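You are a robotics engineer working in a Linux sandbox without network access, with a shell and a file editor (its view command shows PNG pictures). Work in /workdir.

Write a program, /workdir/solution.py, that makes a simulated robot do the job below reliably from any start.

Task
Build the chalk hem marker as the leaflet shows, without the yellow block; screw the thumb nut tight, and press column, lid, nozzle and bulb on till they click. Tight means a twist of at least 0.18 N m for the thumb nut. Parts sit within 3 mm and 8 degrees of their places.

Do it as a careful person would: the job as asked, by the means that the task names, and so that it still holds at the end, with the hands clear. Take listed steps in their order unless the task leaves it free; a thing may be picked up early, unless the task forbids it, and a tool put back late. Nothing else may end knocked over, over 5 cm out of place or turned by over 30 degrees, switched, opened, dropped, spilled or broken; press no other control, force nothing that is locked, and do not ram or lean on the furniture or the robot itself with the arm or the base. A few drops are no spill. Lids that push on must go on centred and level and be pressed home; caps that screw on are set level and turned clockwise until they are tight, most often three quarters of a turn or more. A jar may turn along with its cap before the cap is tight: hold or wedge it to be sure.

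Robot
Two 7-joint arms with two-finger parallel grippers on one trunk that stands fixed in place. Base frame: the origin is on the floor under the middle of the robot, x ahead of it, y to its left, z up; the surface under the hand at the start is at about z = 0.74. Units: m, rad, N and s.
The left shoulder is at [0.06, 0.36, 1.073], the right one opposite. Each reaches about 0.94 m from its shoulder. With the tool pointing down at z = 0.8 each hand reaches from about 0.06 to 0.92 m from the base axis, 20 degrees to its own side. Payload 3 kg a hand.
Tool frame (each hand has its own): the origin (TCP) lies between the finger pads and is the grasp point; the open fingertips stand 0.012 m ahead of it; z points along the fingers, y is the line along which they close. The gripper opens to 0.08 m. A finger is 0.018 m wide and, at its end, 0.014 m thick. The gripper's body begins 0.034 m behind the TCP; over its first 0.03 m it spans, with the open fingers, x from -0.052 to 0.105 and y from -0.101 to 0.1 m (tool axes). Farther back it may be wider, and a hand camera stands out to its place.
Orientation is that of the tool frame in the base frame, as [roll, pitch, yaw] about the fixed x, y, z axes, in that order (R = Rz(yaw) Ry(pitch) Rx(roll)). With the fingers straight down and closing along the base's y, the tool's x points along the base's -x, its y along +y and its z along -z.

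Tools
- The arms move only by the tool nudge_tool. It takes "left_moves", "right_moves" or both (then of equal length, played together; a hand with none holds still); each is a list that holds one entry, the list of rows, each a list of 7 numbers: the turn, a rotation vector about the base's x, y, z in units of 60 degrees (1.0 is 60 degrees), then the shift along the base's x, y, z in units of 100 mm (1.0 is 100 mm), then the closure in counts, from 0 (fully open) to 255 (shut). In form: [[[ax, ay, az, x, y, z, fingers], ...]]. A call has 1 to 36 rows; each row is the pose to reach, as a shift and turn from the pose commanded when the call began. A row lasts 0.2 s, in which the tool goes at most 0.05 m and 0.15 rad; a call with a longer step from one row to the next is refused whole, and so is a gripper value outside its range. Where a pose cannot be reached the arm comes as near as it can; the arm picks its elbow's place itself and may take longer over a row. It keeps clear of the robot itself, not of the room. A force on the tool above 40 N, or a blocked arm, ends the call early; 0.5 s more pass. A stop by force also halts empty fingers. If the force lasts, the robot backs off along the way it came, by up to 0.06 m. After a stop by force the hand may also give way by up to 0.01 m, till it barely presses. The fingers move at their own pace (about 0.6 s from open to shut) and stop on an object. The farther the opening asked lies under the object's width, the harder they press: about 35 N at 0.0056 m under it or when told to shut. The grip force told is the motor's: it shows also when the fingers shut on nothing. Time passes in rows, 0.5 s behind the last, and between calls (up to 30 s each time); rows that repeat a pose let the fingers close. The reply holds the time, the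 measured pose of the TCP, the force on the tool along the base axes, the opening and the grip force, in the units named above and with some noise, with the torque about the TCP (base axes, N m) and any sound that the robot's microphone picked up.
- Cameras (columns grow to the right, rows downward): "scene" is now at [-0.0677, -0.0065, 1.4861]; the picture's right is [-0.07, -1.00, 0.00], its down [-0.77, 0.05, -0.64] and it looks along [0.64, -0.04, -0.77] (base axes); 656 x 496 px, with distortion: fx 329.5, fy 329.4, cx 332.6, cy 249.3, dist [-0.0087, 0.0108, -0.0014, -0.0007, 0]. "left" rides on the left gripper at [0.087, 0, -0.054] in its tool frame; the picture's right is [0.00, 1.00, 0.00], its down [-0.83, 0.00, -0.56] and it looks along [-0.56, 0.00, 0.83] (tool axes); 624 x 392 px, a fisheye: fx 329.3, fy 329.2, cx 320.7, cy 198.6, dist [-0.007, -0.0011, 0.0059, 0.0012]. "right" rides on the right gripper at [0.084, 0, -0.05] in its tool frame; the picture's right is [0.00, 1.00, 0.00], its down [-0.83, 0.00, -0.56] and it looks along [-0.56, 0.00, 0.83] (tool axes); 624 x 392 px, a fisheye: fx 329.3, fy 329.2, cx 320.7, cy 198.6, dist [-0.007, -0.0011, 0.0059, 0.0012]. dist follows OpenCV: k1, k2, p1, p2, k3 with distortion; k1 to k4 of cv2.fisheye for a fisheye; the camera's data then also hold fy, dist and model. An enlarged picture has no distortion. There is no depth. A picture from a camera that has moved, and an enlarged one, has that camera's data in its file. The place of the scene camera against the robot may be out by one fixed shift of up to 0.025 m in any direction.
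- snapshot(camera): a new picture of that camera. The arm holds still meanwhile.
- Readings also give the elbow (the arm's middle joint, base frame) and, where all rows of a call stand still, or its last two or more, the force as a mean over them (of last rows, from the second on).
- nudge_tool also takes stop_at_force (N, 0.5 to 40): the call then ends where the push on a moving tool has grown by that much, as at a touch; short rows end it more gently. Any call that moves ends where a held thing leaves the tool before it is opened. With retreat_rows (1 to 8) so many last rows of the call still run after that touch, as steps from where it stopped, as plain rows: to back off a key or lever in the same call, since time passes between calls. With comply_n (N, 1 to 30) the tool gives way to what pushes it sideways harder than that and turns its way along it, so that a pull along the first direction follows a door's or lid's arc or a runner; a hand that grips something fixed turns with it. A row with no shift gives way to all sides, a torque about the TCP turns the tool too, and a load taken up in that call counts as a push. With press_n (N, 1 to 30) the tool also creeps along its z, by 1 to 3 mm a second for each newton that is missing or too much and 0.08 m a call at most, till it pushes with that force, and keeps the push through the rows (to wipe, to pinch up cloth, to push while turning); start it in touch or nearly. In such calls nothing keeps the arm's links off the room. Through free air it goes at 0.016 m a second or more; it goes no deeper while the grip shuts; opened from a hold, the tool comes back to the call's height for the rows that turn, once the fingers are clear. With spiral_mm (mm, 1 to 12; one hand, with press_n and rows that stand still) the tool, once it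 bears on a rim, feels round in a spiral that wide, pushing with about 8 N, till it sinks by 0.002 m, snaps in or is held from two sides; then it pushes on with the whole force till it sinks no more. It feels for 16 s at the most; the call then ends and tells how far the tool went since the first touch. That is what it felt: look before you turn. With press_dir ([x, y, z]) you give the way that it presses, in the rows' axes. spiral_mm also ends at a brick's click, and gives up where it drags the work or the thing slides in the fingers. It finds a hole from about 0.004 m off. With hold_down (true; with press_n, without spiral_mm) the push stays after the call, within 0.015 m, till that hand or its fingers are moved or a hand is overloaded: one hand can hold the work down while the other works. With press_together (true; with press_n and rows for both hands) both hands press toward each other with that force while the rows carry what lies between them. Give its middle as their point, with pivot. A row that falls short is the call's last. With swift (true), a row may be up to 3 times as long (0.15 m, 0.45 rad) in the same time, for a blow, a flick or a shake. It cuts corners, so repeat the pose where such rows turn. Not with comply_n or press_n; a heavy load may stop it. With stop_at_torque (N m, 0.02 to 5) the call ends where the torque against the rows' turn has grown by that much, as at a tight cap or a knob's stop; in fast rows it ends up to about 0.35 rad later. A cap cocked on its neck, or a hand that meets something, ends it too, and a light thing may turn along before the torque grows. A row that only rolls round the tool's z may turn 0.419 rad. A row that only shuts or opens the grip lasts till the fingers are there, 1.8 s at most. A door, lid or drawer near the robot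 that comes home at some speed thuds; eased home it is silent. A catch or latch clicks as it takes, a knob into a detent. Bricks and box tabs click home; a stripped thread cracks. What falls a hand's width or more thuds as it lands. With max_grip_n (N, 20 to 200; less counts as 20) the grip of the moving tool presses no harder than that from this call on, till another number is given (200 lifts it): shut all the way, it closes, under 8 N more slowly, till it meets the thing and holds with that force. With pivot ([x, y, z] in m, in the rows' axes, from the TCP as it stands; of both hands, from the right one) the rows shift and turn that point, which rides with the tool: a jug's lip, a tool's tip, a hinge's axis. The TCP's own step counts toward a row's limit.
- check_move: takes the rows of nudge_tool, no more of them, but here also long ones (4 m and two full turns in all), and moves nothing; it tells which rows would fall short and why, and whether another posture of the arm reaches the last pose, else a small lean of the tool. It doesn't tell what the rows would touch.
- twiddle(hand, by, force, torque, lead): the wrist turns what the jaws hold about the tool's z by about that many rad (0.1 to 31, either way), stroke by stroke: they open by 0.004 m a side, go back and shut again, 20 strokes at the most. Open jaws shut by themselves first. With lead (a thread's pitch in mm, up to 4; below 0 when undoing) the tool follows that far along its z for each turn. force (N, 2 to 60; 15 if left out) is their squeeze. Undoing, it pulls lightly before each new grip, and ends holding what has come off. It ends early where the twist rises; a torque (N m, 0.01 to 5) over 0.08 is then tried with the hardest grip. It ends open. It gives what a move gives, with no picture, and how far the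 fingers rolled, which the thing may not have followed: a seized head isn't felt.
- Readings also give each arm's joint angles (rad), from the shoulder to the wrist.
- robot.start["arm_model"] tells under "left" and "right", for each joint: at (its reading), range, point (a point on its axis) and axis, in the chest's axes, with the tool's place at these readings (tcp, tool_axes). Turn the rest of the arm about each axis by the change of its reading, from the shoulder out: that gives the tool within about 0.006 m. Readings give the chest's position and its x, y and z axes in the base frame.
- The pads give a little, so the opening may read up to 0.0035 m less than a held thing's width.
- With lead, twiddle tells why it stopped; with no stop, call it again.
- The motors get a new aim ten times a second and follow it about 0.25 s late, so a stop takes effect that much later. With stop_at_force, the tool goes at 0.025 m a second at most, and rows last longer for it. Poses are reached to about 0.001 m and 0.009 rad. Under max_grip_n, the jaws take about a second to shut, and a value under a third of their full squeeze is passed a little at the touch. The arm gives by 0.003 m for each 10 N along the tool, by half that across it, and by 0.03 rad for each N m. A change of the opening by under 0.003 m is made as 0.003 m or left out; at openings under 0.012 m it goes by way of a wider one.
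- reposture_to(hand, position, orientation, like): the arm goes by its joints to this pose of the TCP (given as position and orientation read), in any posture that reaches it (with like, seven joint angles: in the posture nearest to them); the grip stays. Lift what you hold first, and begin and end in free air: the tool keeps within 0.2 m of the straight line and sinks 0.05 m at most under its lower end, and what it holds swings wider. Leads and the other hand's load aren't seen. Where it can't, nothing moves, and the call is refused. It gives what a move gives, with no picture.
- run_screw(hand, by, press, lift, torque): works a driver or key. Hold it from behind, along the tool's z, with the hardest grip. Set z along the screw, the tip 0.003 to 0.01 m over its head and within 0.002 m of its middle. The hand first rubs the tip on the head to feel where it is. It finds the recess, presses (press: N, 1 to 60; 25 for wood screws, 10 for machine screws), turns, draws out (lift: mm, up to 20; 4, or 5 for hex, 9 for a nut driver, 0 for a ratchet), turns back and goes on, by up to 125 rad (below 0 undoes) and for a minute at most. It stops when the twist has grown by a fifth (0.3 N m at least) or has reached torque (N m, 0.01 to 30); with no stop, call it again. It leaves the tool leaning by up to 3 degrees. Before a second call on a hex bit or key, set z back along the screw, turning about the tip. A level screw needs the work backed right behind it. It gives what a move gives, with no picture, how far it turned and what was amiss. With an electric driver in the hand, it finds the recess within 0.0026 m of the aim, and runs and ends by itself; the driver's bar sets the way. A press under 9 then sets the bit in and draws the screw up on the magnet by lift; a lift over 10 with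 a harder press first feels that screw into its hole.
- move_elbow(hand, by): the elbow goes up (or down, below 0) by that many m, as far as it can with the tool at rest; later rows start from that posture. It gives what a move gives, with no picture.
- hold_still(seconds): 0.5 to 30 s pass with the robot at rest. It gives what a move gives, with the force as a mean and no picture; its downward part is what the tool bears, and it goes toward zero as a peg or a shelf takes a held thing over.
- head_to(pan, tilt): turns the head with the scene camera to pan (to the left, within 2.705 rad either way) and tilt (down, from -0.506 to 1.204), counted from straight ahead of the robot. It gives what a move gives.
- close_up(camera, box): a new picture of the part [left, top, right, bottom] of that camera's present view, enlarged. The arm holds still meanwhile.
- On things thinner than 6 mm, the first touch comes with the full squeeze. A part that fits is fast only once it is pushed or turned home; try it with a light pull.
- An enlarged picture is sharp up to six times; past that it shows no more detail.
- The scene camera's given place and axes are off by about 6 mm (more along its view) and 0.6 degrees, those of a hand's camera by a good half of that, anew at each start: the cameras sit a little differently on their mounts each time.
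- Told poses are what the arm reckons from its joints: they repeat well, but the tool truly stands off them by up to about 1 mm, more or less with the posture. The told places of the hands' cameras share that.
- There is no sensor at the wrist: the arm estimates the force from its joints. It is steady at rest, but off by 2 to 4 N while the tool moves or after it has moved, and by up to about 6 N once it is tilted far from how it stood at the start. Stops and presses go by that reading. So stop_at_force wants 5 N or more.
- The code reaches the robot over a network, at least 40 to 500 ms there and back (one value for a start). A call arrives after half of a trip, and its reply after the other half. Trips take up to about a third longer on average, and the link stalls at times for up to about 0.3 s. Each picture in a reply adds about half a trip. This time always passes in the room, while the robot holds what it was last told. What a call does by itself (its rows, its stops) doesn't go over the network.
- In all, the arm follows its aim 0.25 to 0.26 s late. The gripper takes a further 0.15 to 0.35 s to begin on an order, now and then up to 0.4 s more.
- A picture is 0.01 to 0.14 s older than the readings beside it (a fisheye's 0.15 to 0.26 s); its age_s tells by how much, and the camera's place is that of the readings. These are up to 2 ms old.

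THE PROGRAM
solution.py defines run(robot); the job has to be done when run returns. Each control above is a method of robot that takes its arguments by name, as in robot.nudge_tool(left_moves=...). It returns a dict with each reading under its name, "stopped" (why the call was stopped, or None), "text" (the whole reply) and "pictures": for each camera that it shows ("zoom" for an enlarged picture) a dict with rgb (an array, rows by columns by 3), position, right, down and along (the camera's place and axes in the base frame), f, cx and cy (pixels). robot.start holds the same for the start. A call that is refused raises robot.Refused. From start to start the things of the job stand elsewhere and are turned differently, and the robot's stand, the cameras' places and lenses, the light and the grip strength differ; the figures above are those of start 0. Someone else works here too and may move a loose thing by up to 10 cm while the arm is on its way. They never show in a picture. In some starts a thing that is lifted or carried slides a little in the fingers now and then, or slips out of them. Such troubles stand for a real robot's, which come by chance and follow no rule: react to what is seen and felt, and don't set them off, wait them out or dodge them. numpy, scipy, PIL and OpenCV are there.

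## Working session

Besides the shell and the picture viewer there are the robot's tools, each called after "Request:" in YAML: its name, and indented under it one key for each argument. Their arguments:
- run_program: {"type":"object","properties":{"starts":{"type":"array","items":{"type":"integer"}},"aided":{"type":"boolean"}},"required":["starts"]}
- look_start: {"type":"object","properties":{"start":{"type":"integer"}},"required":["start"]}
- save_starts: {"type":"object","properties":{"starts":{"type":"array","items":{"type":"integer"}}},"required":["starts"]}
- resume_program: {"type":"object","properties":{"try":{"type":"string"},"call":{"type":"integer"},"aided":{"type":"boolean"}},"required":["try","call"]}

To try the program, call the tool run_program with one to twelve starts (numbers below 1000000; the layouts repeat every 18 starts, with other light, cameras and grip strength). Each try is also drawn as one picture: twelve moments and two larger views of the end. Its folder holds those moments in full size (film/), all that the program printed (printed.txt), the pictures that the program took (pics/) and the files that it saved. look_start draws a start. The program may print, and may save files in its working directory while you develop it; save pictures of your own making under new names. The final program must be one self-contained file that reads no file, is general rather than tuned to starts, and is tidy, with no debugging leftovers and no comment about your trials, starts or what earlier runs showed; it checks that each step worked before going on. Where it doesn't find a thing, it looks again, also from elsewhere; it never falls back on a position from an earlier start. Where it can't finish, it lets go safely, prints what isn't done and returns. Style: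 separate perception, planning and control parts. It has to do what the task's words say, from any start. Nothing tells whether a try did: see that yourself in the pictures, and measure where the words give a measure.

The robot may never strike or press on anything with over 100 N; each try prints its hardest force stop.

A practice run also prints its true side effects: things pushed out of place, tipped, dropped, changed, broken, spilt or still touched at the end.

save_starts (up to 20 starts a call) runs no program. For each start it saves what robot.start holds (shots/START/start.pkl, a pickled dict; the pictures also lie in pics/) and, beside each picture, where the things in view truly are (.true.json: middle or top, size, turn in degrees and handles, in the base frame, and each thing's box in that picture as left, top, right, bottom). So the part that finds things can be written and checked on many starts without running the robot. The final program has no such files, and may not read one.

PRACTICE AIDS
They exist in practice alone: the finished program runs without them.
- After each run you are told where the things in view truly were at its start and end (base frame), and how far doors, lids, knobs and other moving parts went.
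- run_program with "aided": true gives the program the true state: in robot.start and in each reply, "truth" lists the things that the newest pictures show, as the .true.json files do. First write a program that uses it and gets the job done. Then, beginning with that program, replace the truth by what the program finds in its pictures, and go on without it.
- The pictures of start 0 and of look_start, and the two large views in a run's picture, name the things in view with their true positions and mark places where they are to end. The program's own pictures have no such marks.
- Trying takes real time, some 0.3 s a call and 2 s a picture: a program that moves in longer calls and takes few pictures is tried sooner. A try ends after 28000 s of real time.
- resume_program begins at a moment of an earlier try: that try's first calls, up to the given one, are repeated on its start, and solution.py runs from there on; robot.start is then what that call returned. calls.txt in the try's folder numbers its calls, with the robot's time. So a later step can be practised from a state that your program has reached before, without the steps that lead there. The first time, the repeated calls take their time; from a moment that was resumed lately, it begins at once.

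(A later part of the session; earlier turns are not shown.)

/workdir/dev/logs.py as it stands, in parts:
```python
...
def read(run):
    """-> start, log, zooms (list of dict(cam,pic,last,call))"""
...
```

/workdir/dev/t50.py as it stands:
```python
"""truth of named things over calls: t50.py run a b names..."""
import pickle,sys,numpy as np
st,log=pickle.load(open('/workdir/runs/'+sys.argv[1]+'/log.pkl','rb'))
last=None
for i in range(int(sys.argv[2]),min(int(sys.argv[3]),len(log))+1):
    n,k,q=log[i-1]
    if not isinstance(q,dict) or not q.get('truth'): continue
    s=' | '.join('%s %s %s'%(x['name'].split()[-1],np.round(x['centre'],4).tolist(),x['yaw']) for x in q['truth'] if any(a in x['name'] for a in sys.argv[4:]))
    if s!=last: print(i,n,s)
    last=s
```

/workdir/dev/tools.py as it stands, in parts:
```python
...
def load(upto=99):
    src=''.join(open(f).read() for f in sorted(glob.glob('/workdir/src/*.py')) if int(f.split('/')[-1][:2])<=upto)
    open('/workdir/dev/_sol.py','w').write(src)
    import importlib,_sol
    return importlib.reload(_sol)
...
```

```bash
cd /workdir; cut -c1-230 runs/026_start105/notes.txt; grep "camera" runs/026_start103/notes.txt
```

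```text
[14] left camera: support 0.68 [ 0.6  1.1 -4.2]
[20] right camera: support 0.69 [-1.9 -1.   2.1]
[21] ===== column t=39
[21] plan column right True 0.3 slant 0 0 tcp [ 0.  0. 99.]
[23] inspect column (0.94, array([ 1.3, -0.9,  0.8]), 0.8)
[26] grasp column False 0.0137 40.3 d0.0 0.3 0.3 r0.3 0.2 0.1
[30] held column 0.81 d-0.2 -0.2 -2.7 r0.1 -0.6 0.1 gap 0.0137
[31] guide base 0.85 0 d0.8 -1.1 0.0 r-0.0 -0.0 0.1
[34] down d0.1 0.5 4.2 r0.0 0.0 -0.2 [1.0, 0.7, 0.0] None
[34] before press [555.5 -96.3 860.8]
[35] press 22 [554.7 -95.8 859.3] [-2.1, -0.4, 0.2] snap
[38] seated column 0.94 0.94 0 d-1.5 0.2 2.6 r-0.0 0.2 0.0
[38] ===== blue block t=82
[38] plan blue block left True 1.2 slant 0 0 tcp [ 0.  0. 29.]
[41] inspect blue block (0.91, array([0.7, 0.2, 1.3]), 0.5)
[44] grasp blue block False 0.0255 40.5 d-0.3 -0.2 -0.2 r-0.1 0.0 -0.1
[49] held blue block 0.88 d1.5 0.1 -1.9 r-0.5 0.4 -0.3 gap 0.0255
[50] guide column 0.99 0 d-2.3 -1.2 0.0 r-0.0 -0.0 -0.0
[53] down d0.8 0.7 92.4 r-0.1 -0.0 0.1 [-0.3, -0.3, 0.7] None
[54] bear d0.2 1.1 82.6 r0.1 -0.0 0.1 {}
[55] down d0.1 0.8 49.0 r0.2 -0.0 0.1 [1.0, 1.8, 1.9] None
[58] seated blue block 0.9 0.93 0 d0.4 0.9 0.9 r0.2 0.0 0.2
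[58] ===== red block t=129
[63] study red block [(0.83, 25), (0.92, 26)] d-0.1 0.3 -0.3 r0.4 -0.8 -0.6
[63]  
[63] plan red block left True 1.5 slant 20 45 tcp [-2.1  0.  12.1]
[65] inspect red block (0.84, array([-0.3, -0.2, -0.2]), 25.1)
[68] grasp red block False 0.0255 40.5 d-0.2 -1.1 0.1 r-0.1 0.2 -0.3
[73] held red block 0.84 d-0.2 -0.0 -0.3 r-0.5 -1.4 -0.1 gap 0.0255
[74] guide column 0.5 0 d0.1 0.5 0.0 r-0.0 0.0 0.8
[78] down d0.1 -0.5 33.4 r-0.3 -0.0 -0.3 [0.2, 0.1, 1.5] None
[81] seated red block 0.91 0.87 0 d-0.6 0.1 1.9 r0.3 0.1 -1.0
[81] ===== carriage t=181
[85] study carriage [(0.7, 0), (0.79, 0)] d0.3 0.1 -0.1 r0.0 0.2 -0.0
[85]  
[85] plan carriage right True 0.9 slant 0 0 tcp [ 0.  0. 31.]
[89] inspect carriage (0.61, array([ 2.1,  0.2, -0.1]), 0.4)
[92] grasp carriage False 0.0274 39.9 d0.2 -0.6 -0.4 r-0.1 -0.8 0.3
[96] held carriage 0.66 d-1.0 0.1 -1.1 r-0.1 -0.1 0.2 gap 0.0274
[97] guide column 0.98 0 d1.7 2.4 0.0 r0.0 0.0 -0.8
[101] down d-0.5 0.3 4.2 r-0.7 -0.2 0.5 [-0.7, 0.3, 0.4] None
[104] seated carriage 0.78 0.78 0 d0.2 -2.1 2.1 r-2.0 -0.1 -0.1
[104] ===== sleeve t=242
[108] study sleeve [(0.83, 22), (0.48, 23)] d-1.1 0.1 -0.2 r0.6 -0.5 -1.0
[108]  
[108] plan sleeve right True 0.3 slant 17 12 tcp [-0.6  0.  18.9]
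[110] inspect sleeve (0.6, array([-0.5,  0. ,  1. ]), 23.0)
[114] grasp sleeve False 0.0237 40.2 d-0.0 0.1 -0.3 r0.4 -0.5 0.5
[118] held sleeve 0.76 d-0.0 -0.0 -0.0 r-0.1 4.3 -0.3 gap 0.0237
[119] guide column 0.98 0 d-2.2 -0.7 0.0 r-0.0 0.0 0.0
[122] down d0.6 0.2 20.7 r0.2 -0.8 0.2 [0.8, 0.2, 1.7] None
[123] bear d0.8 -0.1 13.8 r0.2 -1.0 0.2 {}
[124] down d0.7 -0.0 3.1 r0.2 -1.1 0.3 [2.0, 0.1, -1.4] None
[125] feel d0.6 -1.3 2.5 r0.7 -1.4 0.0 {'stopped': 'stopped in row 5 (right hand): it sank and bears again, or is held from two sides; the commanded pose is now the measured one', 'the right tool went since the first touch': [-0.0
[128] seated sleeve 0.82 0.71 0 d1.8 -0.5 2.5 r-1.8 0.1 -0.5
[128] ===== nut t=296
[128] plan nut left True 1.0 slant 0 0 tcp [ 0.  0. 14.]
[132] inspect nut (0.86, array([ 0.5, -0.3,  1.6]), 0.0)
[136] grasp nut False 0.0318 0.3 d-0.2 0.4 0.4 r-0.1 0.1 -0.2
[138] TROUBLE the fingers did not close on the nut
[146] refresh 0.82 {'yellow block': (0.96, 3), 'bulb': (0.95, 0), 'nozzle': (0.95, 0), 'lid': (0.92, 0), 'nut': (0.92, 2), 'pipe': (0.86, 0), 'sieve': (0.85, 0), 'jar': (0.81, 3)} missing []
[146] plan nut left True 1.0 slant 0 0 tcp [ 0.  0. 14.]
[149] inspect nut (0.87, array([-1. , -0.6,  1.2]), 0.2)
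[153] grasp nut False 0.0289 39.7 d-0.0 -0.6 0.3 r-0.1 0.1 -0.2
[157] held nut 0.94 d1.8 -0.0 -1.8 r0.1 -0.1 -7.0 gap 0.0289
[158] guide column 0.91 0 d-0.8 -1.4 0.0 r-0.0 0.0 -0.5
[161] down d-0.1 -0.4 14.6 r0.2 0.3 -0.0 [-0.5, -1.1, 1.1] None
[162] bear d0.1 -0.7 14.6 r0.1 0.0 -0.0 {'stops so far': '1, the hardest at 40 N'}
[163] feel d1.9 0.2 7.6 r-0.0 0.0 -0.2 {'stopped': 'stopped in row 5 (left hand): it sank and bears again, or is held from two sides; the commanded pose is now the measured one', 'the left tool went since the first touch': [0.0015
[167] guide sleeve 0.8 0 d-0.4 0.3 0.0 r0.0 -0.0 0.3
[182] TROUBLE the nut is not between the fingers
[190] refresh 0.75 {'bulb': (0.96, 0), 'yellow block': (0.96, 3), 'nozzle': (0.95, 0), 'lid': (0.92, 0), 'pipe': (0.87, 0), 'sieve': (0.85, 0), 'jar': (0.81, 3), 'nut': (0.41, False)} missing []
[192] marker 0.65 0 d0.4 -0.6 -0.1 r-0.0 -0.0 0.8
[193] on guide 0.78 d-0.3 -1.1 7.2 r-1.1 0.4 0.0
[195] guide sleeve 0.85 0 d2.0 -0.3 0.0 r-0.0 -0.0 0.6
[204] TROUBLE the nut is not between the fingers
[212] refresh 0.73 {'yellow block': (0.96, 3), 'bulb': (0.96, 0), 'nozzle': (0.94, 0), 'lid': (0.93, 1), 'pipe': (0.86, 1), 'sieve': (0.85, 1), 'jar': (0.8, 3), 'nut': (0.36, False)} missing []
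[214] marker 0.64 0 d0.3 -0.9 -0.1 r-0.0 -0.1 0.7
[215] on guide 0.85 d0.0 -0.9 6.9 r-0.2 0.2 0.0
[217] guide sleeve 0.89 0 d2.2 -0.1 0.0 r0.0 0.0 1.0
[226] TROUBLE the nut is not between the fingers
[234] refresh 0.75 {'yellow block': (0.96, 3), 'bulb': (0.95, 0), 'nozzle': (0.94, 0), 'lid': (0.93, 1), 'pipe': (0.87, 1), 'sieve': (0.85, 1), 'jar': (0.8, 3)} missing ['nut']
[236] marker 0.62 0 d0.6 -0.9 -0.1 r-0.0 -0.0 0.8
[237] on guide 0.73 d-0.2 -0.7 7.2 r1.2 0.0 0.0
[239] guide sleeve 0.8 0 d0.3 0.1 0.0 r-0.0 0.0 0.8
[248] TROUBLE the nut is not between the fingers
[256] refresh 0.76 {'yellow block': (0.96, 16), 'bulb': (0.95, 13), 'nozzle': (0.95, 14), 'lid': (0.93, 15), 'pipe': (0.86, 15), 'sieve': (0.84, 15), 'jar': (0.8, 14)} missing ['nut']
[258] marker 0.63 0 d0.4 -1.0 -0.0 r-0.1 0.0 0.8
[259] on guide 0.69 d0.0 -0.8 6.4 r-0.1 -0.2 -0.0
[261] guide sleeve 0.79 0 d0.1 0.0 0.0 r0.0 0.0 0.9
[270] TROUBLE the nut is not between the fingers
[14] left camera: support 0.73 [-1.4  0.8 -2.4]
[20] right camera: support 0.71 [ 3.4 -1.  -2.3]
```

```bash
cd /workdir; cat > dev/t60.py <<'E'
import pickle,glob,re,numpy as np
for f in sorted(glob.glob('runs/02[0-9]_*/cp_column.pkl')):
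    st=pickle.load(open(f,'rb')); d=f.split('/')[1]
    notes=open('runs/%s/notes.txt'%d).read()
    cams=re.findall(r'camera: support (\S+) \[(.*?)\]',notes)
    z=[float(m) for m in re.findall(r'seated .*? d\S+ \S+ (\S+) r',notes)]
    h=[float(m) for m in re.findall(r'held .*? d\S+ \S+ (\S+) r',notes)]
    press=re.findall(r'\] down d\S+ \S+ (\S+) r',notes)[:1]
    print(d,'board z %.1f base %.1f'%(st['board'][2,3]*1e3,st['poses']['base'][2,3]*1e3),'seated dz %.1f'%np.median(z),'held dz %.1f'%np.median(h),[c[1] for c in cams],press, st['start']['chest position'])
E
python3 dev/t60.py
```

```text
020_start18 board z 748.5 base 748.5 seated dz 0.3 held dz -0.4 [' 1.  -1.5 -3.8', ' 1.   3.  -1.5'] [] [0.0, 0.0, 1.0731]
020_start21 board z 747.7 base 747.7 seated dz 1.6 held dz -0.2 ['4.1 0.4 1.6', '-0.9  1.8 -1.3'] [] [0.0003, 0.0, 1.0728]
020_start23 board z 748.7 base 748.7 seated dz -0.2 held dz 5.1 ['-1.3 -2.4  5.1', '-1.9 -3.  -0.6'] [] [0.0, 0.0001, 1.0729]
020_start24 board z 748.1 base 748.1 seated dz 0.3 held dz -0.1 [' 1.2 -2.3 -1.1', '-2.1 -1.2 -0. '] [] [0.0002, -0.0, 1.073]
020_start30 board z 747.6 base 747.6 seated dz 1.1 held dz -0.4 ['-2.1 -0.5 -8.1', '-1.1 -2.7 -4.8'] [] [0.0001, 0.0001, 1.0731]
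020_start31 board z 747.5 base 747.5 seated dz 0.8 held dz -0.4 ['-1.  -1.8  2.4', '-0.6  1.6  3.6'] [] [0.0002, -0.0, 1.0731]
020_start32 board z 748.7 base 748.7 seated dz -0.5 held dz 0.1 [' 1.5 -1.2  7.1', ' 1.2 -2.7  4.9'] [] [0.0, -0.0, 1.0728]
020_start34 board z 748.5 base 748.5 seated dz 0.2 held dz -0.1 ['-0.9 -0.3  1.6', '-3.3  1.4  2.6'] [] [-0.0001, -0.0001, 1.073]
020_start35 board z 747.8 base 747.8 seated dz 0.8 held dz -0.1 [' 3.7 -0.6  8.2', '-0.8 -1.7 -5.6'] [] [0.0, 0.0, 1.073]
020_start41 board z 748.9 base 748.9 seated dz -0.6 held dz 0.0 ['-3.2 -1.8  4.2', '-0.3  2.5  0.2'] [] [-0.0002, -0.0, 1.0728]
020_start42 board z 749.2 base 749.2 seated dz 0.0 held dz 0.4 [' 0.9 -0.9  1.8', '-0.4  2.5 -5. '] [] [0.0001, 0.0, 1.073]
021_start36 board z 747.3 base 747.3 seated dz 1.1 held dz -0.6 [' 0.2 -0.1  3.7', ' 4.3 -4.8 -3.2'] [] [-0.0, -0.0002, 1.073]
021_start37 board z 748.3 base 748.3 seated dz 0.2 held dz 0.1 ['-2.6  3.  -2.4', ' 1.8 -3.7  4.6'] [] [0.0001, -0.0, 1.0729]
021_start38 board z 749.1 base 749.1 seated dz -0.2 held dz -0.1 [' 1.2 -1.8 -1.2', ' 0.7  0.3 -1. '] [] [0.0, 0.0001, 1.0729]
021_start40 board z 749.0 base 749.0 seated dz -0.2 held dz 0.1 ['-1.6 -1.4 -0.9', '4.  0.6 0.2'] [] [-0.0001, -0.0001, 1.073]
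021_start43 board z 748.8 base 748.8 seated dz 0.0 held dz 0.0 ['2.2 3.1 1.8', '-0.5  2.3 11.4'] [] [-0.0001, -0.0001, 1.0731]
021_start45 board z 748.1 base 748.1 seated dz 0.6 held dz 0.2 ['-0.9  0.9 -0.8', ' 2.3 -1.8 -8.3'] [] [0.0, 0.0001, 1.073]
021_start46 board z 749.0 base 749.0 seated dz -0.6 held dz 0.1 ['-0.6 -2.1 -5.7', ' 2.2 -0.9 -9.8'] [] [0.0, -0.0, 1.0729]
021_start47 board z 748.5 base 748.5 seated dz 0.7 held dz -0.2 [' 0.1 -4.   0.7', ' 0.7  2.4 -4.1'] [] [-0.0, 0.0, 1.0731]
021_start52 board z 749.0 base 749.0 seated dz -0.2 held dz 0.0 [' 2.8 -1.9  0.6', '-3.4 -0.3 -3.1'] [] [-0.0, -0.0002, 1.0729]
021_start59 board z 748.7 base 748.7 seated dz -0.1 held dz 0.0 ['3.9 3.7 3.1', '-2.2  1.3 -4.3'] [] [-0.0, -0.0, 1.0731]
022_start36 board z 747.5 base 747.5 seated dz 1.0 held dz -0.9 [' 0.2 -0.1  3.7', ' 4.3 -4.7 -3.2'] [] [-0.0, -0.0002, 1.073]
022_start38 board z 749.1 base 749.1 seated dz -0.2 held dz 0.2 [' 1.2 -1.8 -1.2', ' 0.8  0.2 -1. '] [] [0.0, 0.0001, 1.0729]
022_start40 board z 749.1 base 749.1 seated dz 0.0 held dz 0.1 ['-1.6 -1.4 -0.9', '4.  0.6 0.2'] [] [-0.0001, -0.0001, 1.073]
022_start43 board z 748.8 base 748.8 seated dz -0.9 held dz 0.2 ['2.2 3.1 1.8', '-0.5  2.3 11.4'] [] [-0.0001, -0.0001, 1.0731]
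022_start47 board z 748.4 base 748.4 seated dz 0.8 held dz -0.2 [' 0.1 -4.   0.7', ' 0.7  2.4 -4.1'] [] [-0.0, 0.0, 1.0731]
022_start59 board z 748.5 base 748.5 seated dz 1.2 held dz -0.1 ['3.9 3.7 3.1', '-2.2  1.3 -4.3'] [] [-0.0, -0.0, 1.0731]
023_start54 board z 748.3 base 748.3 seated dz 0.9 held dz 0.2 ['-1.8  2.4 -2.2', ' 1.6 -0.5  2.5'] [] [-0.0001, 0.0001, 1.0729]
023_start55 board z 748.7 base 748.7 seated dz 0.3 held dz 0.0 [' 2.7 -0.8  2.5', '-0.2 -1.8  0.1'] [] [0.0, 0.0001, 1.0729]
023_start56 board z 748.4 base 748.4 seated dz 1.1 held dz -0.3 [' 2.3 -0.8 -0. ', '-1.9  4.9 -6.9'] [] [0.0001, -0.0001, 1.0729]
023_start57 board z 749.1 base 749.1 seated dz 0.1 held dz -0.1 ['-2.3  4.   1.9', ' 0.2 -1.  -1.5'] [] [0.0003, 0.0001, 1.0729]
023_start58 board z 748.0 base 748.0 seated dz 1.0 held dz -0.2 ['-1.2  1.  -2.2', '-1.1 -1.5 -0.1'] [] [-0.0001, -0.0001, 1.0731]
023_start60 board z 749.1 base 749.1 seated dz -0.3 held dz 0.1 [' 2.2 -1.8  1.4', ' 0.3  2.6 -1.7'] [] [0.0, 0.0, 1.073]
023_start61 board z 750.2 base 750.2 seated dz -0.9 held dz 0.2 ['1.3 0.8 9.1', ' 2.7  3.2 -4.2'] [] [0.0001, 0.0, 1.0731]
023_start62 board z 747.9 base 747.9 seated dz 0.8 held dz -0.3 ['-3.2 -0.   6.8', '-1.6 -1.5 -3.8'] [] [-0.0, 0.0001, 1.0731]
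023_start63 board z 748.0 base 748.0 seated dz 0.8 held dz -0.3 [' 2.4  0.1 -1. ', '-0.5  1.2 -6.8'] [] [0.0, -0.0, 1.0728]
023_start66 board z 748.0 base 748.0 seated dz 1.1 held dz 0.1 [' 2.7 -0.3 -1.4', ' 0.8 -0.6 -2.4'] [] [0.0, 0.0, 1.0729]
026_start103 board z 748.8 base 748.8 seated dz 0.1 held dz 0.1 ['-1.4  0.8 -2.4', ' 3.4 -1.  -2.3'] ['12.1'] [0.0001, -0.0001, 1.0732]
026_start105 board z 746.0 base 746.0 seated dz 2.1 held dz -1.5 [' 0.6  1.1 -4.2', '-1.9 -1.   2.1'] ['4.2'] [0.0001, 0.0, 1.0732]
```

```bash
cd /workdir; cat dev/lg.py; python3 dev/lg.py 026_start105 167 184 | cut -c1-260; python3 dev/lg.py 026_start105 239 250 | cut -c1-260; grep -n "FINGERTIP" src/*.py | head -3; cat src/50_arm.py | sed -n 95,165p; sed -n 80,133p src/55_route.py
```

```text
from logs import *
s,log=pickle.load(open(glob.glob('/workdir/runs/%s/log.pkl'%sys.argv[1])[0],'rb'))
a,b=(int(x) for x in sys.argv[2:4]) if len(sys.argv)>2 else (0,9999)
for i,(n,k,r) in enumerate(log,1):
    if not a<=i<=b or n=='close_up': continue
    if isinstance(r,str): print(i,n,'REFUSED',r); continue
    h=k.get('hand') or ('left' if 'left_moves' in k else 'right')
    ex={x:v for x,v in r.items() if not x.startswith(('left_','right_','chest','head','pictures','text','clock','truth','stopped in','right joints','left joints')) and v is not None}
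    print(i,n[:5],h[0],len(k.get(h+'_moves',[[]])[0]),{x:v for x,v in k.items() if 'moves' not in x and x!='hand'} or '','t%.1f'%r['clock'],r[h+'_position'],'F',r[h+'_wrist_force'],'M',r[h+'_ft_torque'],'gap',r[h+'_finger_gap'],r[h+'_finger_force'],np.round(r[h+'_joint angles'],1) if len(sys.argv)>4 else '',ex or '')
168 nudge l 1  t379.4 [0.5508, -0.0968, 0.9065] F [0.6, -1.4, 0.0] M [0.1, -0.06, -0.05] gap 0.0599 0.1  {'stops so far': '1, the hardest at 40 N'}
169 nudge l 7 {'stop_at_force': 8} t381.5 [0.5509, -0.0969, 0.8863] F [0.0, -1.4, 0.1] M [0.06, -0.05, -0.05] gap 0.0599 0.0  {'stops so far': '1, the hardest at 40 N'}
170 nudge l 6  t383.6 [0.5507, -0.0973, 0.8863] F [-0.5, -1.3, 0.7] M [0.06, -0.06, -0.04] gap 0.0599 0.0  {'stops so far': '1, the hardest at 40 N'}
171 nudge l 3  t384.9 [0.5514, -0.0964, 0.8863] F [-0.5, 0.0, -0.6] M [-0.08, -0.12, 0.0] gap 0.0599 0.0  {'stops so far': '1, the hardest at 40 N'}
172 move_ l 0 {'by': np.float64(0.021)} t386.2 [0.5511, -0.0967, 0.8863] F [0.3, 0.2, -0.3] M [-0.11, -0.04, 0.0] gap 0.0599 0.1  {'stops so far': '1, the hardest at 40 N'}
173 nudge l 2 {'max_grip_n': 20} t389.2 [0.5515, -0.0975, 0.8867] F [0.2, -3.1, 2.0] M [0.01, -0.01, -0.01] gap 0.0289 20.0  {'stops so far': '1, the hardest at 40 N'}
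174 nudge l 6  t391.2 [0.5527, -0.0954, 0.8864] F [5.5, 1.3, 0.2] M [0.08, 0.07, -0.09] gap 0.0289 19.4  {'stops so far': '1, the hardest at 40 N'}
175 nudge l 5  t393.0 [0.5496, -0.0993, 0.8865] F [1.3, -7.0, 0.1] M [-0.09, 0.13, 0.0] gap 0.0289 19.6  {'stops so far': '1, the hardest at 40 N'}
176 nudge l 2 {'max_grip_n': 200} t395.0 [0.5496, -0.0995, 0.8865] F [0.7, -1.1, -0.6] M [0.03, 0.15, -0.03] gap 0.0599 0.1  {'stops so far': '1, the hardest at 40 N'}
177 nudge l 7  t397.1 [0.5512, -0.0963, 0.8868] F [0.0, -0.9, -0.3] M [-0.05, -0.02, -0.14] gap 0.0599 0.1  {'stops so far': '1, the hardest at 40 N'}
178 nudge l 4  t398.8 [0.5516, -0.0964, 0.886] F [1.2, -0.7, -0.2] M [0.07, 0.07, -0.19] gap 0.0599 0.1  {'stops so far': '1, the hardest at 40 N'}
179 nudge l 2 {'max_grip_n': 20} t401.4 [0.5515, -0.0968, 0.8864] F [3.5, -3.3, 0.9] M [0.18, 0.04, -0.15] gap 0.0296 18.0  {'stops so far': '1, the hardest at 40 N'}
180 nudge l 6  t404.0 [0.5492, -0.1008, 0.8873] F [-1.3, -3.9, -0.5] M [0.11, -0.21, -0.12] gap 0.0 0.4  {'stopped': 'stopped in row 6 (left hand): the held thing left the tool; the commanded pose is now the measured one', 'stops so far': '1, the hardest at 40
181 nudge l 2 {'max_grip_n': 200} t405.7 [0.5491, -0.1006, 0.8874] F [-0.7, -1.9, -0.5] M [0.11, -0.21, -0.12] gap 0.0599 0.1  {'stops so far': '1, the hardest at 40 N'}
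182 nudge l 7  t408.0 [0.5496, -0.1004, 0.9273] F [-0.1, -1.3, -0.6] M [0.04, -0.04, 0.0] gap 0.0599 0.0  {'stops so far': '1, the hardest at 40 N'}
183 nudge l 19  t412.6 [0.6401, 0.4604, 1.0305] F [0.0, -0.7, -0.1] M [0.03, -0.07, -0.15] gap 0.0599 0.3  {'stops so far': '1, the hardest at 40 N'}
240 nudge r 1  t529.7 [0.576, -0.0364, 0.9069] F [1.0, 0.0, 0.6] M [0.11, 0.06, 0.04] gap 0.0596 0.0  {'stops so far': '1, the hardest at 40 N'}
241 nudge r 7 {'stop_at_force': 8} t531.9 [0.5759, -0.0363, 0.8863] F [0.2, 1.1, 0.6] M [0.05, -0.03, 0.05] gap 0.0596 0.1  {'stops so far': '1, the hardest at 40 N'}
242 nudge r 6  t533.9 [0.5762, -0.0365, 0.8868] F [0.5, 0.9, -1.4] M [-0.09, 0.07, -0.02] gap 0.0596 0.2  {'stops so far': '1, the hardest at 40 N'}
243 nudge r 3  t535.2 [0.5771, -0.0369, 0.8865] F [1.2, 0.7, -1.3] M [-0.19, 0.2, -0.01] gap 0.0596 0.0  {'stops so far': '1, the hardest at 40 N'}
244 move_ r 0 {'by': np.float64(0.023)} t536.6 [0.5765, -0.0365, 0.8868] F [0.8, 0.7, 0.0] M [-0.1, 0.14, -0.08] gap 0.0596 0.1  {'stops so far': '1, the hardest at 40 N'}
245 nudge r 2 {'max_grip_n': 20} t539.4 [0.5766, -0.0372, 0.8866] F [-1.1, -2.0, -0.3] M [-0.18, 0.02, -0.1] gap 0.0292 18.6  {'stops so far': '1, the hardest at 40 N'}
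246 nudge r 6  t541.9 [0.5755, -0.0411, 0.8856] F [-0.7, -1.3, -2.0] M [0.0, 0.01, -0.04] gap 0.0048 0.5  {'stopped': 'stopped in row 6 (right hand): the held thing left the tool; the commanded pose is now the measured one', 'stops so far': '1, the hardest at 
247 nudge r 2 {'max_grip_n': 200} t543.7 [0.5759, -0.041, 0.8856] F [1.1, 1.0, -1.4] M [-0.01, 0.16, 0.02] gap 0.0603 0.1  {'stops so far': '1, the hardest at 40 N'}
248 nudge r 7  t545.9 [0.5765, -0.041, 0.9253] F [-0.1, 1.4, 0.4] M [-0.16, 0.09, -0.16] gap 0.0603 0.0  {'stops so far': '1, the hardest at 40 N'}
249 nudge r 15  t549.7 [0.6412, -0.4598, 1.0302] F [1.3, -1.0, 0.1] M [0.05, 0.33, -0.13] gap 0.0603 0.1  {'stops so far': '1, the hardest at 40 N'}
src/50_arm.py:94:FINGERTIP = 0.012   # how far their tips stand ahead of the TCP
src/85_handle.py:178:        position = self.world.poses[name][:3, 3] + (height + FINGERTIP) * Z


CAMERA_TURN = turn(-34 * DEG * Y)
HAND_BODY = np.array([[(-20, -102, -60), (20, 102, -34)],         # palm
                      [(-30, -102, -112), (30, 102, -60)],
                      [(-52, -18, -78), (-20, 18, -39)],          # box beside the palm
                      [(20, -8, -104), (56, 8, -78)],             # camera stalk
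                      [(56, -8, -90), (86, 8, -62)],
                      [(-46, -90, -150), (46, 90, -100)],         # flange and wrist
                      [(-55, -55, -290), (55, 55, -150)]]) * MM
CAMERA_BOX = np.array([[(-13, -15, -28), (13, 15, 0)]]) * MM      # along the camera's axes, from its lens
CAMERA_PLACE = frame((0.085, 0, -0.052), CAMERA_TURN)


def finger_boxes(gap):
    """The fingers as boxes in the tool frame (lowest and highest corners); the first two are the tips."""
    half = gap / 2 / MM
    finger = np.array([[(-9, half, -7), (9, half + 14.5, 12)],
                       [(-10, half + 7, -16), (10, half + 22, -7)],
                       [(-10.5, half + 12, -34), (10.5, half + 26.5, -16)]])
    mirrored = finger.copy()
    mirrored[:, :, 1] = -finger[:, ::-1, 1]
    return np.stack([finger, mirrored], 1).reshape(-1, 2, 3) * MM


def box_distances(boxes, points):
    """For each box, its distance to the nearest of the points (0 if one is inside)."""
    if not len(points):
        return np.full(len(boxes), 1.0)
    boxes, points = boxes.astype(np.float32)[..., None], np.ascontiguousarray(points.T, np.float32)
    outside = np.maximum(np.maximum(boxes[:, 0] - points, points - boxes[:, 1]), 0)
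    return np.sqrt(np.square(outside).sum(1).min(1))


def box_corners(boxes):
    picks = np.array(list(itertools.product((0, 1), repeat=3)))
    return boxes[:, picks, np.arange(3)]


class Obstacles:
    """The surfaces that a hand must keep clear of."""

    def __init__(self, world, without=()):
        clouds = [carry(pose, shape.points) for shape, pose in world.bodies(without)]
        points = np.concatenate(clouds + [carry(world.board, BOARD_RIM)])
        self.world, self.tree = world, cKDTree(points)
        self.cloud = np.r_[points.T, [np.ones(len(points))]].astype(np.float32)

    def clearance(self, boxes, pose):
        """The least distance, up to 4 cm, of boxes in a frame from anything."""
        above = self.world.in_the_open(carry(pose, box_corners(boxes))).min()
        local = inverse(pose)[:3].astype(np.float32) @ self.cloud
        low, high = np.float32([boxes[:, 0].min(0) - 0.04, boxes[:, 1].max(0) + 0.04])[..., None]
        near = ((local > low) & (local < high)).all(0)
        return min(above, 0.04, box_distances(boxes, local.compress(near, 1).T).min())

    def room(self, tool, gap, cargo=None):
        """The clearances of the fingers, of the rest of the hand, and of a (shape, hold) cargo."""
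        fingers = self.clearance(finger_boxes(gap), tool)
        body = min(self.clearance(HAND_BODY, tool), self.clearance(CAMERA_BOX, tool @ CAMERA_PLACE))
        if cargo is None:
            return fingers, body, 0.04
        shape, hold = cargo
        return fingers, body, self.clearance(np.array([[shape.corners.min(0), shape.corners.max(0)]]), tool @ hold)

    def limb_room(self, model, joints):
        """The least clearance of the forearm in rows of joint angles."""
        balls = model.limb_balls(joints)
        nearest = self.tree.query(balls, distance_upper_bound=0.2)[0]
        return (np.minimum(nearest, self.world.in_the_open(balls)) - LIMB_BALLS[:, 2]).min()

                return rows
    return None


def plan_view(model, mount, tool, target, distance, obstacles, bodies, gap, avoid=(), slant=34 * DEG, margin=0.025):
    """A tool pose from which the hand's camera sees the target, or None.

    The view is about slant off the vertical, and comes from another side than the directions to avoid.
    """
    poses, costs = [], []
    for yaw, pitch, stretch in itertools.product(np.arange(0, 360, 20) * DEG, np.array([-25, -12, 0, 12, 25]) * DEG,
                                                 (1.0, 1.3, 1.7)):
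        rotation = turn(yaw * Z) @ turn(pitch * Y) @ DOWN
        along = rotation @ mount[:3, 2]
        pose = frame(target - distance * stretch * along - rotation @ mount[:3, 3], rotation)
        crowding = sum(ramp(angle_between(along, other), 50 * DEG, 0) for other in avoid)
        way = np.linalg.norm(pose[:3, 3] - tool[:3, 3]) + 0.1 * abs(short_roll(tool, pose))
        poses.append(pose)
        costs.append(way + 0.5 * abs(angle_between(along, -Z) - slant) + 0.6 * (stretch - 1) + 1.5 * crowding)
    joints, comfort = model.solve(poses)
    for k in np.argsort(np.array(costs) + 0.8 * ramp(comfort, 0.6, 0.1) + model.distrust(np.array(poses))):
        if comfort[k] < 0.1 or min(*obstacles.room(poses[k], gap), obstacles.limb_room(model, joints[k])) < margin:
            continue
        if not hidden(carry(poses[k], mount[:3, 3]), target[None], bodies)[0]:
            return poses[k]
    return None


def plan_sight(model, mount, hover, spots, obstacles, bodies, gap, cargo):
    """The pose near a hovering one from which the hand's camera best sees some spots, past what the hand holds."""
    back, side = unit(np.cross(Z, hover[:3, 1])), hover[:3, 1]
    options = []
    for x, y, z in itertools.product((12, 30, 55, 0), (0, 30, -30, 60, -60), (0, 20)):
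        shift = (x * back + y * side + z * Z) * MM
        pose = shifted(hover, shift)
        camera = pose @ mount
        local = carry(inverse(camera), spots)
        unseen = hidden(camera[:3, 3], spots, bodies + hand_bodies(pose, gap) + [(cargo[0], pose @ cargo[1])]) \
            | np.any(np.abs(local[:, :2]) > local[:, 2:] * (1.1, 0.75), 1)
        options.append((np.linalg.norm(shift - 8 * MM * back) + 0.15 * unseen.mean(), pose))
    for _, pose in sorted(options, key=lambda option: option[0]):
        if min(obstacles.room(pose, gap, cargo)) > 4 * MM and model.posture(pose)[1] > 0:
            return pose
    return hover


def plan_upright(model, tool, position, yaws, obstacles, gap):
    """A pose with the fingers straight down at a position, at the yaw nearest the tool's that has room; or None."""
    poses = np.array([frame(position, turn(yaw * Z) @ DOWN) for yaw in yaws])
    comfort = model.solve(poses)[1]
    for k in np.argsort([abs(short_roll(tool, pose)) for pose in poses] + 3 * ramp(comfort, 0.3, 0)):
        if comfort[k] > 0 and min(obstacles.room(poses[k], gap)) > 1 * MM:
            return poses[k]
    return None
```

```bash
cd /workdir; cat dev/t54.py; python3 - <<'E'
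import pickle,numpy as np
for run,a,b in (('026_start105',169,182),('026_start105',241,247),('026_start103',0,0)):
    s,log=pickle.load(open('runs/%s/log.pkl'%run,'rb'))
    if not b:
        i=[i for i,(n,k,r) in enumerate(log,1) if k.get('max_grip_n')==20][0]; a,b=i-3,i+14
    for i,(n,k,r) in enumerate(log,1):
        if a<=i<=b and n!='close_up':
            h=k.get('hand') or ('left' if 'left_moves' in k else 'right')
            print(i,n[:5],len(k.get(h+'_moves',[[]])[0]),r[h+'_position'],r[h+'_orientation'],r[h+'_wrist_force'],r[h+'_joint angles'],r[h+'_finger_gap'])
    print()
print([j['range'] for j in s['arm_model']['left']['joints']] if 'joints' in s['arm_model']['left'] else s['arm_model']['left'].keys())
E
python3 dev/t50.py 026_start105 150 270 base nut | head -20; ls runs/026_start105/d1[6-9]*
```

```text
import pickle,glob,sys,numpy as np
from scipy.spatial.transform import Rotation as Ro
r='/workdir/runs/'+sys.argv[1]
st,log=pickle.load(open(r+'/log.pkl','rb')); L=open(r+'/notes.txt').read().splitlines()
a=[int(l[1:l.index(']')]) for l in L if 'guide sleeve' in l][-1]
p0=None
for i,(n,k,q) in enumerate(log[a:a+int(sys.argv[2])],a+1):
    if n!='nudge_tool': print(i,n); continue
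    h='left' if 'left_moves' in k else 'right'
    t={x['name']:x for x in q['truth']}; R=Ro.from_euler('xyz',q[h+'_orientation']).as_matrix(); p=np.array(q[h+'_position'])
    if p0 is None: p0=p
    c=np.array(t['thumb nut']['centre'])
    print(i,len(k[h+'_moves'][0]),'shut' if k[h+'_moves'][0][0][6]==255 else 'open','tool',((p-p0)*1e3).round(1),'nut',((c-p0)*1e3).round(0),'in tool',(R.T@(c-p)*1e3).round(1),'tilt %.1f'%np.degrees(np.arccos(-R[2,2])),'F',q[h+'_wrist_force'],'j7 %.2f'%q[h+'_joint angles'][6],'base',t['hem marker base']['yaw'],q[h+'_finger_gap'])
169 nudge 7 [0.5509, -0.0969, 0.8863] [3.14, 0.0, 0.264] [0.0, -1.4, 0.1] [0.658, 0.586, 0.105, 1.726, -0.079, 0.831, -2.08] 0.0599
170 nudge 6 [0.5507, -0.0973, 0.8863] [3.14, 0.003, 2.525] [-0.5, -1.3, 0.7] [1.023, 0.609, -0.311, 1.723, 0.234, 0.845, -0.007] 0.0599
171 nudge 3 [0.5514, -0.0964, 0.8863] [-3.14, 0.004, -2.623] [-0.5, 0.0, -0.6] [1.196, 0.656, -0.515, 1.714, 0.4, 0.874, 1.028] 0.0599
172 move_ 0 [0.5511, -0.0967, 0.8863] [-3.14, 0.003, -2.634] [0.3, 0.2, -0.3] [1.065, 0.618, -0.36, 1.721, 0.271, 0.85, 1.096] 0.0599
173 nudge 2 [0.5515, -0.0975, 0.8867] [-3.14, -0.001, -2.634] [0.2, -3.1, 2.0] [1.061, 0.62, -0.356, 1.716, 0.274, 0.855, 1.093] 0.0289
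174 nudge 6 [0.5527, -0.0954, 0.8864] [-3.14, -0.002, 1.362] [5.5, 1.3, 0.2] [0.668, 0.588, 0.089, 1.721, -0.068, 0.836, -0.991] 0.0289
175 nudge 5 [0.5496, -0.0993, 0.8865] [-3.14, -0.003, -0.541] [1.3, -7.0, 0.1] [0.386, 0.632, 0.422, 1.716, -0.328, 0.86, -2.733] 0.0289
176 nudge 2 [0.5496, -0.0995, 0.8865] [-3.14, -0.004, -0.545] [0.7, -1.1, -0.6] [0.387, 0.634, 0.422, 1.714, -0.328, 0.862, -2.735] 0.0599
177 nudge 7 [0.5512, -0.0963, 0.8868] [-3.14, -0.001, 2.042] [0.0, -0.9, -0.3] [0.782, 0.585, -0.037, 1.723, 0.028, 0.836, -0.368] 0.0599
178 nudge 4 [0.5516, -0.0964, 0.886] [-3.138, 0.0, -2.772] [1.2, -0.7, -0.2] [0.99, 0.604, -0.274, 1.724, 0.211, 0.84, 0.99] 0.0599
179 nudge 2 [0.5515, -0.0968, 0.8864] [-3.136, 0.002, -2.779] [3.5, -3.3, 0.9] [0.99, 0.602, -0.274, 1.724, 0.209, 0.838, 0.986] 0.0296
180 nudge 6 [0.5492, -0.1008, 0.8873] [3.137, 0.005, 1.216] [-1.3, -3.9, -0.5] [0.653, 0.588, 0.117, 1.723, -0.084, 0.831, -1.119] 0.0
181 nudge 2 [0.5491, -0.1006, 0.8874] [3.138, 0.004, 1.216] [-0.7, -1.9, -0.5] [0.653, 0.588, 0.117, 1.723, -0.084, 0.831, -1.119] 0.0599
182 nudge 7 [0.5496, -0.1004, 0.9273] [3.138, 0.004, 1.216] [-0.1, -1.3, -0.6] [0.644, 0.527, 0.126, 1.71, -0.079, 0.904, -1.124] 0.0599

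241 nudge 7 [0.5759, -0.0363, 0.8863] [3.141, 0.0, 3.138] [0.2, 1.1, 0.6] [0.525, 0.426, 0.037, 1.993, -0.023, 0.724, 0.578] 0.0596
242 nudge 6 [0.5762, -0.0365, 0.8868] [3.142, 0.003, -0.831] [0.5, 0.9, -1.4] [0.14, 0.466, 0.438, 1.988, -0.279, 0.747, -1.567] 0.0596
243 nudge 3 [0.5771, -0.0369, 0.8865] [3.138, -0.002, 0.323] [1.2, 0.7, -1.3] [-0.045, 0.524, 0.637, 1.976, -0.442, 0.78, -2.616] 0.0596
244 move_ 0 [0.5765, -0.0365, 0.8868] [3.142, 0.0, 0.312] [0.8, 0.7, 0.0] [0.213, 0.452, 0.36, 1.988, -0.23, 0.74, -2.742] 0.0596
245 nudge 2 [0.5766, -0.0372, 0.8866] [3.14, 0.002, 0.312] [-1.1, -2.0, -0.3] [0.213, 0.454, 0.36, 1.988, -0.232, 0.742, -2.742] 0.0292
246 nudge 6 [0.5755, -0.0411, 0.8856] [-3.14, -0.007, -1.892] [-0.7, -1.3, -2.0] [0.576, 0.421, -0.021, 2.002, 0.003, 0.723, -0.696] 0.0048
247 nudge 2 [0.5759, -0.041, 0.8856] [-3.14, 0.0, -1.89] [1.1, 1.0, -1.4] [0.571, 0.419, -0.017, 2.005, 0.01, 0.716, -0.703] 0.0603

139 nudge 1 [0.7029, 0.0658, 0.9091] [-3.138, 0.003, 1.568] [0.2, -0.5, -0.9] [0.162, 0.689, 0.332, 1.525, -0.248, 0.972, -1.009] 0.0605
140 nudge 7 [0.7028, 0.0651, 0.8891] [-3.138, 0.003, 1.568] [0.2, 0.5, 0.5] [0.169, 0.717, 0.325, 1.529, -0.257, 0.939, -1.004] 0.0605
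141 nudge 6 [0.7033, 0.0655, 0.8893] [-3.138, 0.0, -2.389] [0.9, 0.2, -0.9] [0.504, 0.689, -0.093, 1.539, 0.075, 0.913, 1.14] 0.0605
142 nudge 2 [0.7027, 0.066, 0.8893] [-3.14, 0.0, -2.402] [-0.7, 2.2, -0.6] [0.503, 0.688, -0.089, 1.541, 0.073, 0.913, 1.127] 0.0292
143 nudge 6 [0.7041, 0.068, 0.8893] [-3.14, -0.002, 1.59] [0.9, 4.7, 0.2] [0.171, 0.717, 0.318, 1.531, -0.26, 0.939, -0.981] 0.0292
144 nudge 5 [0.704, 0.0657, 0.8888] [-3.14, 0.0, -0.307] [5.0, -0.4, -0.9] [-0.066, 0.81, 0.639, 1.51, -0.539, 1.004, -2.731] 0.0292
145 nudge 2 [0.703, 0.0657, 0.889] [-3.14, 0.0, -0.307] [1.8, 0.2, -1.3] [-0.068, 0.808, 0.639, 1.513, -0.539, 1.002, -2.73] 0.0601
146 nudge 7 [0.7026, 0.0658, 0.8887] [3.141, 0.003, 2.272] [0.9, 0.5, -1.0] [0.272, 0.696, 0.194, 1.543, -0.154, 0.915, -0.354] 0.0601
147 nudge 4 [0.7025, 0.0648, 0.8894] [-3.135, 0.003, -2.545] [0.3, -0.4, -0.2] [0.487, 0.684, -0.068, 1.546, 0.056, 0.904, 0.997] 0.0601
148 nudge 2 [0.7029, 0.0661, 0.8891] [-3.136, 0.002, -2.548] [-0.5, 1.6, 0.9] [0.483, 0.686, -0.068, 1.545, 0.056, 0.908, 0.99] 0.0295
149 nudge 6 [0.7028, 0.0658, 0.8888] [-3.136, 0.0, 1.445] [-0.2, 1.2, -0.4] [0.154, 0.723, 0.344, 1.525, -0.278, 0.946, -1.115] 0.0295
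150 nudge 5 [0.7026, 0.0659, 0.8887] [-3.136, 0.003, -0.461] [0.1, 2.0, -2.0] [-0.08, 0.817, 0.66, 1.511, -0.562, 1.011, -2.871] 0.0295
151 nudge 2 [0.7027, 0.0656, 0.8893] [-3.138, 0.003, -0.461] [0.7, -0.8, -1.9] [-0.08, 0.815, 0.66, 1.51, -0.56, 1.012, -2.873] 0.0598
152 nudge 6 [0.703, 0.0652, 0.8892] [-3.136, 0.002, 1.832] [0.9, 0.4, 0.1] [0.211, 0.71, 0.271, 1.529, -0.211, 0.934, -0.763] 0.0598
153 nudge 5 [0.7029, 0.0662, 0.8896] [-3.138, 0.0, -2.547] [1.1, -0.4, -0.7] [0.485, 0.686, -0.07, 1.543, 0.059, 0.911, 0.99] 0.0598
154 nudge 2 [0.7023, 0.0656, 0.8889] [-3.138, 0.0, -2.559] [0.4, 0.1, -0.9] [0.483, 0.686, -0.068, 1.545, 0.058, 0.909, 0.979] 0.0295
155 nudge 6 [0.7029, 0.0663, 0.8883] [-3.138, -0.002, 1.433] [0.4, 2.1, -1.9] [0.154, 0.723, 0.342, 1.529, -0.279, 0.942, -1.126] 0.0295
156 nudge 5 [0.7032, 0.0658, 0.8885] [-3.138, 0.0, -0.462] [0.1, 0.4, -0.7] [-0.08, 0.815, 0.658, 1.513, -0.56, 1.005, -2.875] 0.0295

dict_keys(['at', 'range', 'point', 'axis', 'slides', 'tcp', 'tool_axes'])
150 close_up base [0.54, -0.049, 0.763] -89.0 | nut [0.606, 0.259, 0.754] 144.0
153 nudge_tool base [0.54, -0.049, 0.763] -89.0 | nut [0.606, 0.258, 0.755] 144.0
154 nudge_tool base [0.54, -0.049, 0.763] -89.0 | nut [0.607, 0.258, 0.766] 144.0
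155 nudge_tool base [0.54, -0.049, 0.763] -89.0 | nut [0.565, -0.091, 0.948] 144.0
156 nudge_tool base [0.54, -0.049, 0.763] -89.0 | nut [0.566, -0.091, 0.93] 144.0
159 nudge_tool base [0.54, -0.049, 0.763] -89.0 | nut [0.552, -0.097, 0.908] 138.0
160 nudge_tool base [0.54, -0.049, 0.763] -89.0 | nut [0.552, -0.097, 0.895] 138.0
161 nudge_tool base [0.54, -0.049, 0.763] -89.0 | nut [0.552, -0.097, 0.894] 138.0
162 nudge_tool base [0.54, -0.049, 0.763] -89.0 | nut [0.552, -0.098, 0.894] 138.0
163 nudge_tool base [0.54, -0.049, 0.763] -89.0 | nut [0.554, -0.097, 0.886] 138.0
173 nudge_tool base [0.54, -0.049, 0.763] -89.0 | nut [0.554, -0.097, 0.886] 136.0
174 nudge_tool base [0.54, -0.049, 0.763] -89.0 | nut [0.553, -0.097, 0.886] 4.0
175 nudge_tool base [0.537, -0.05, 0.763] -92.0 | nut [0.548, -0.098, 0.886] -105.0
176 nudge_tool base [0.537, -0.05, 0.763] -92.0 | nut [0.548, -0.098, 0.886] -106.0
180 nudge_tool base [0.546, -0.032, 0.763] -87.0 | nut [0.56, -0.079, 0.885] 129.0
181 nudge_tool base [0.546, -0.032, 0.763] -87.0 | nut [0.56, -0.079, 0.885] 130.0
202 nudge_tool base [0.554, -0.011, 0.763] -87.0 | nut [0.569, -0.059, 0.885] 96.0
203 nudge_tool base [0.554, -0.011, 0.763] -87.0 | nut [0.569, -0.059, 0.885] 95.0
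223 nudge_tool base [0.554, -0.011, 0.763] -87.0 | nut [0.569, -0.059, 0.885] 94.0
224 nudge_tool base [0.559, 0.009, 0.763] -84.0 | nut [0.577, -0.037, 0.885] 57.0
runs/026_start105/d167_31.jpg
runs/026_start105/d190_32.jpg
runs/026_start105/d192_33.jpg
runs/026_start105/d193_34.jpg
runs/026_start105/d195_35.jpg
```

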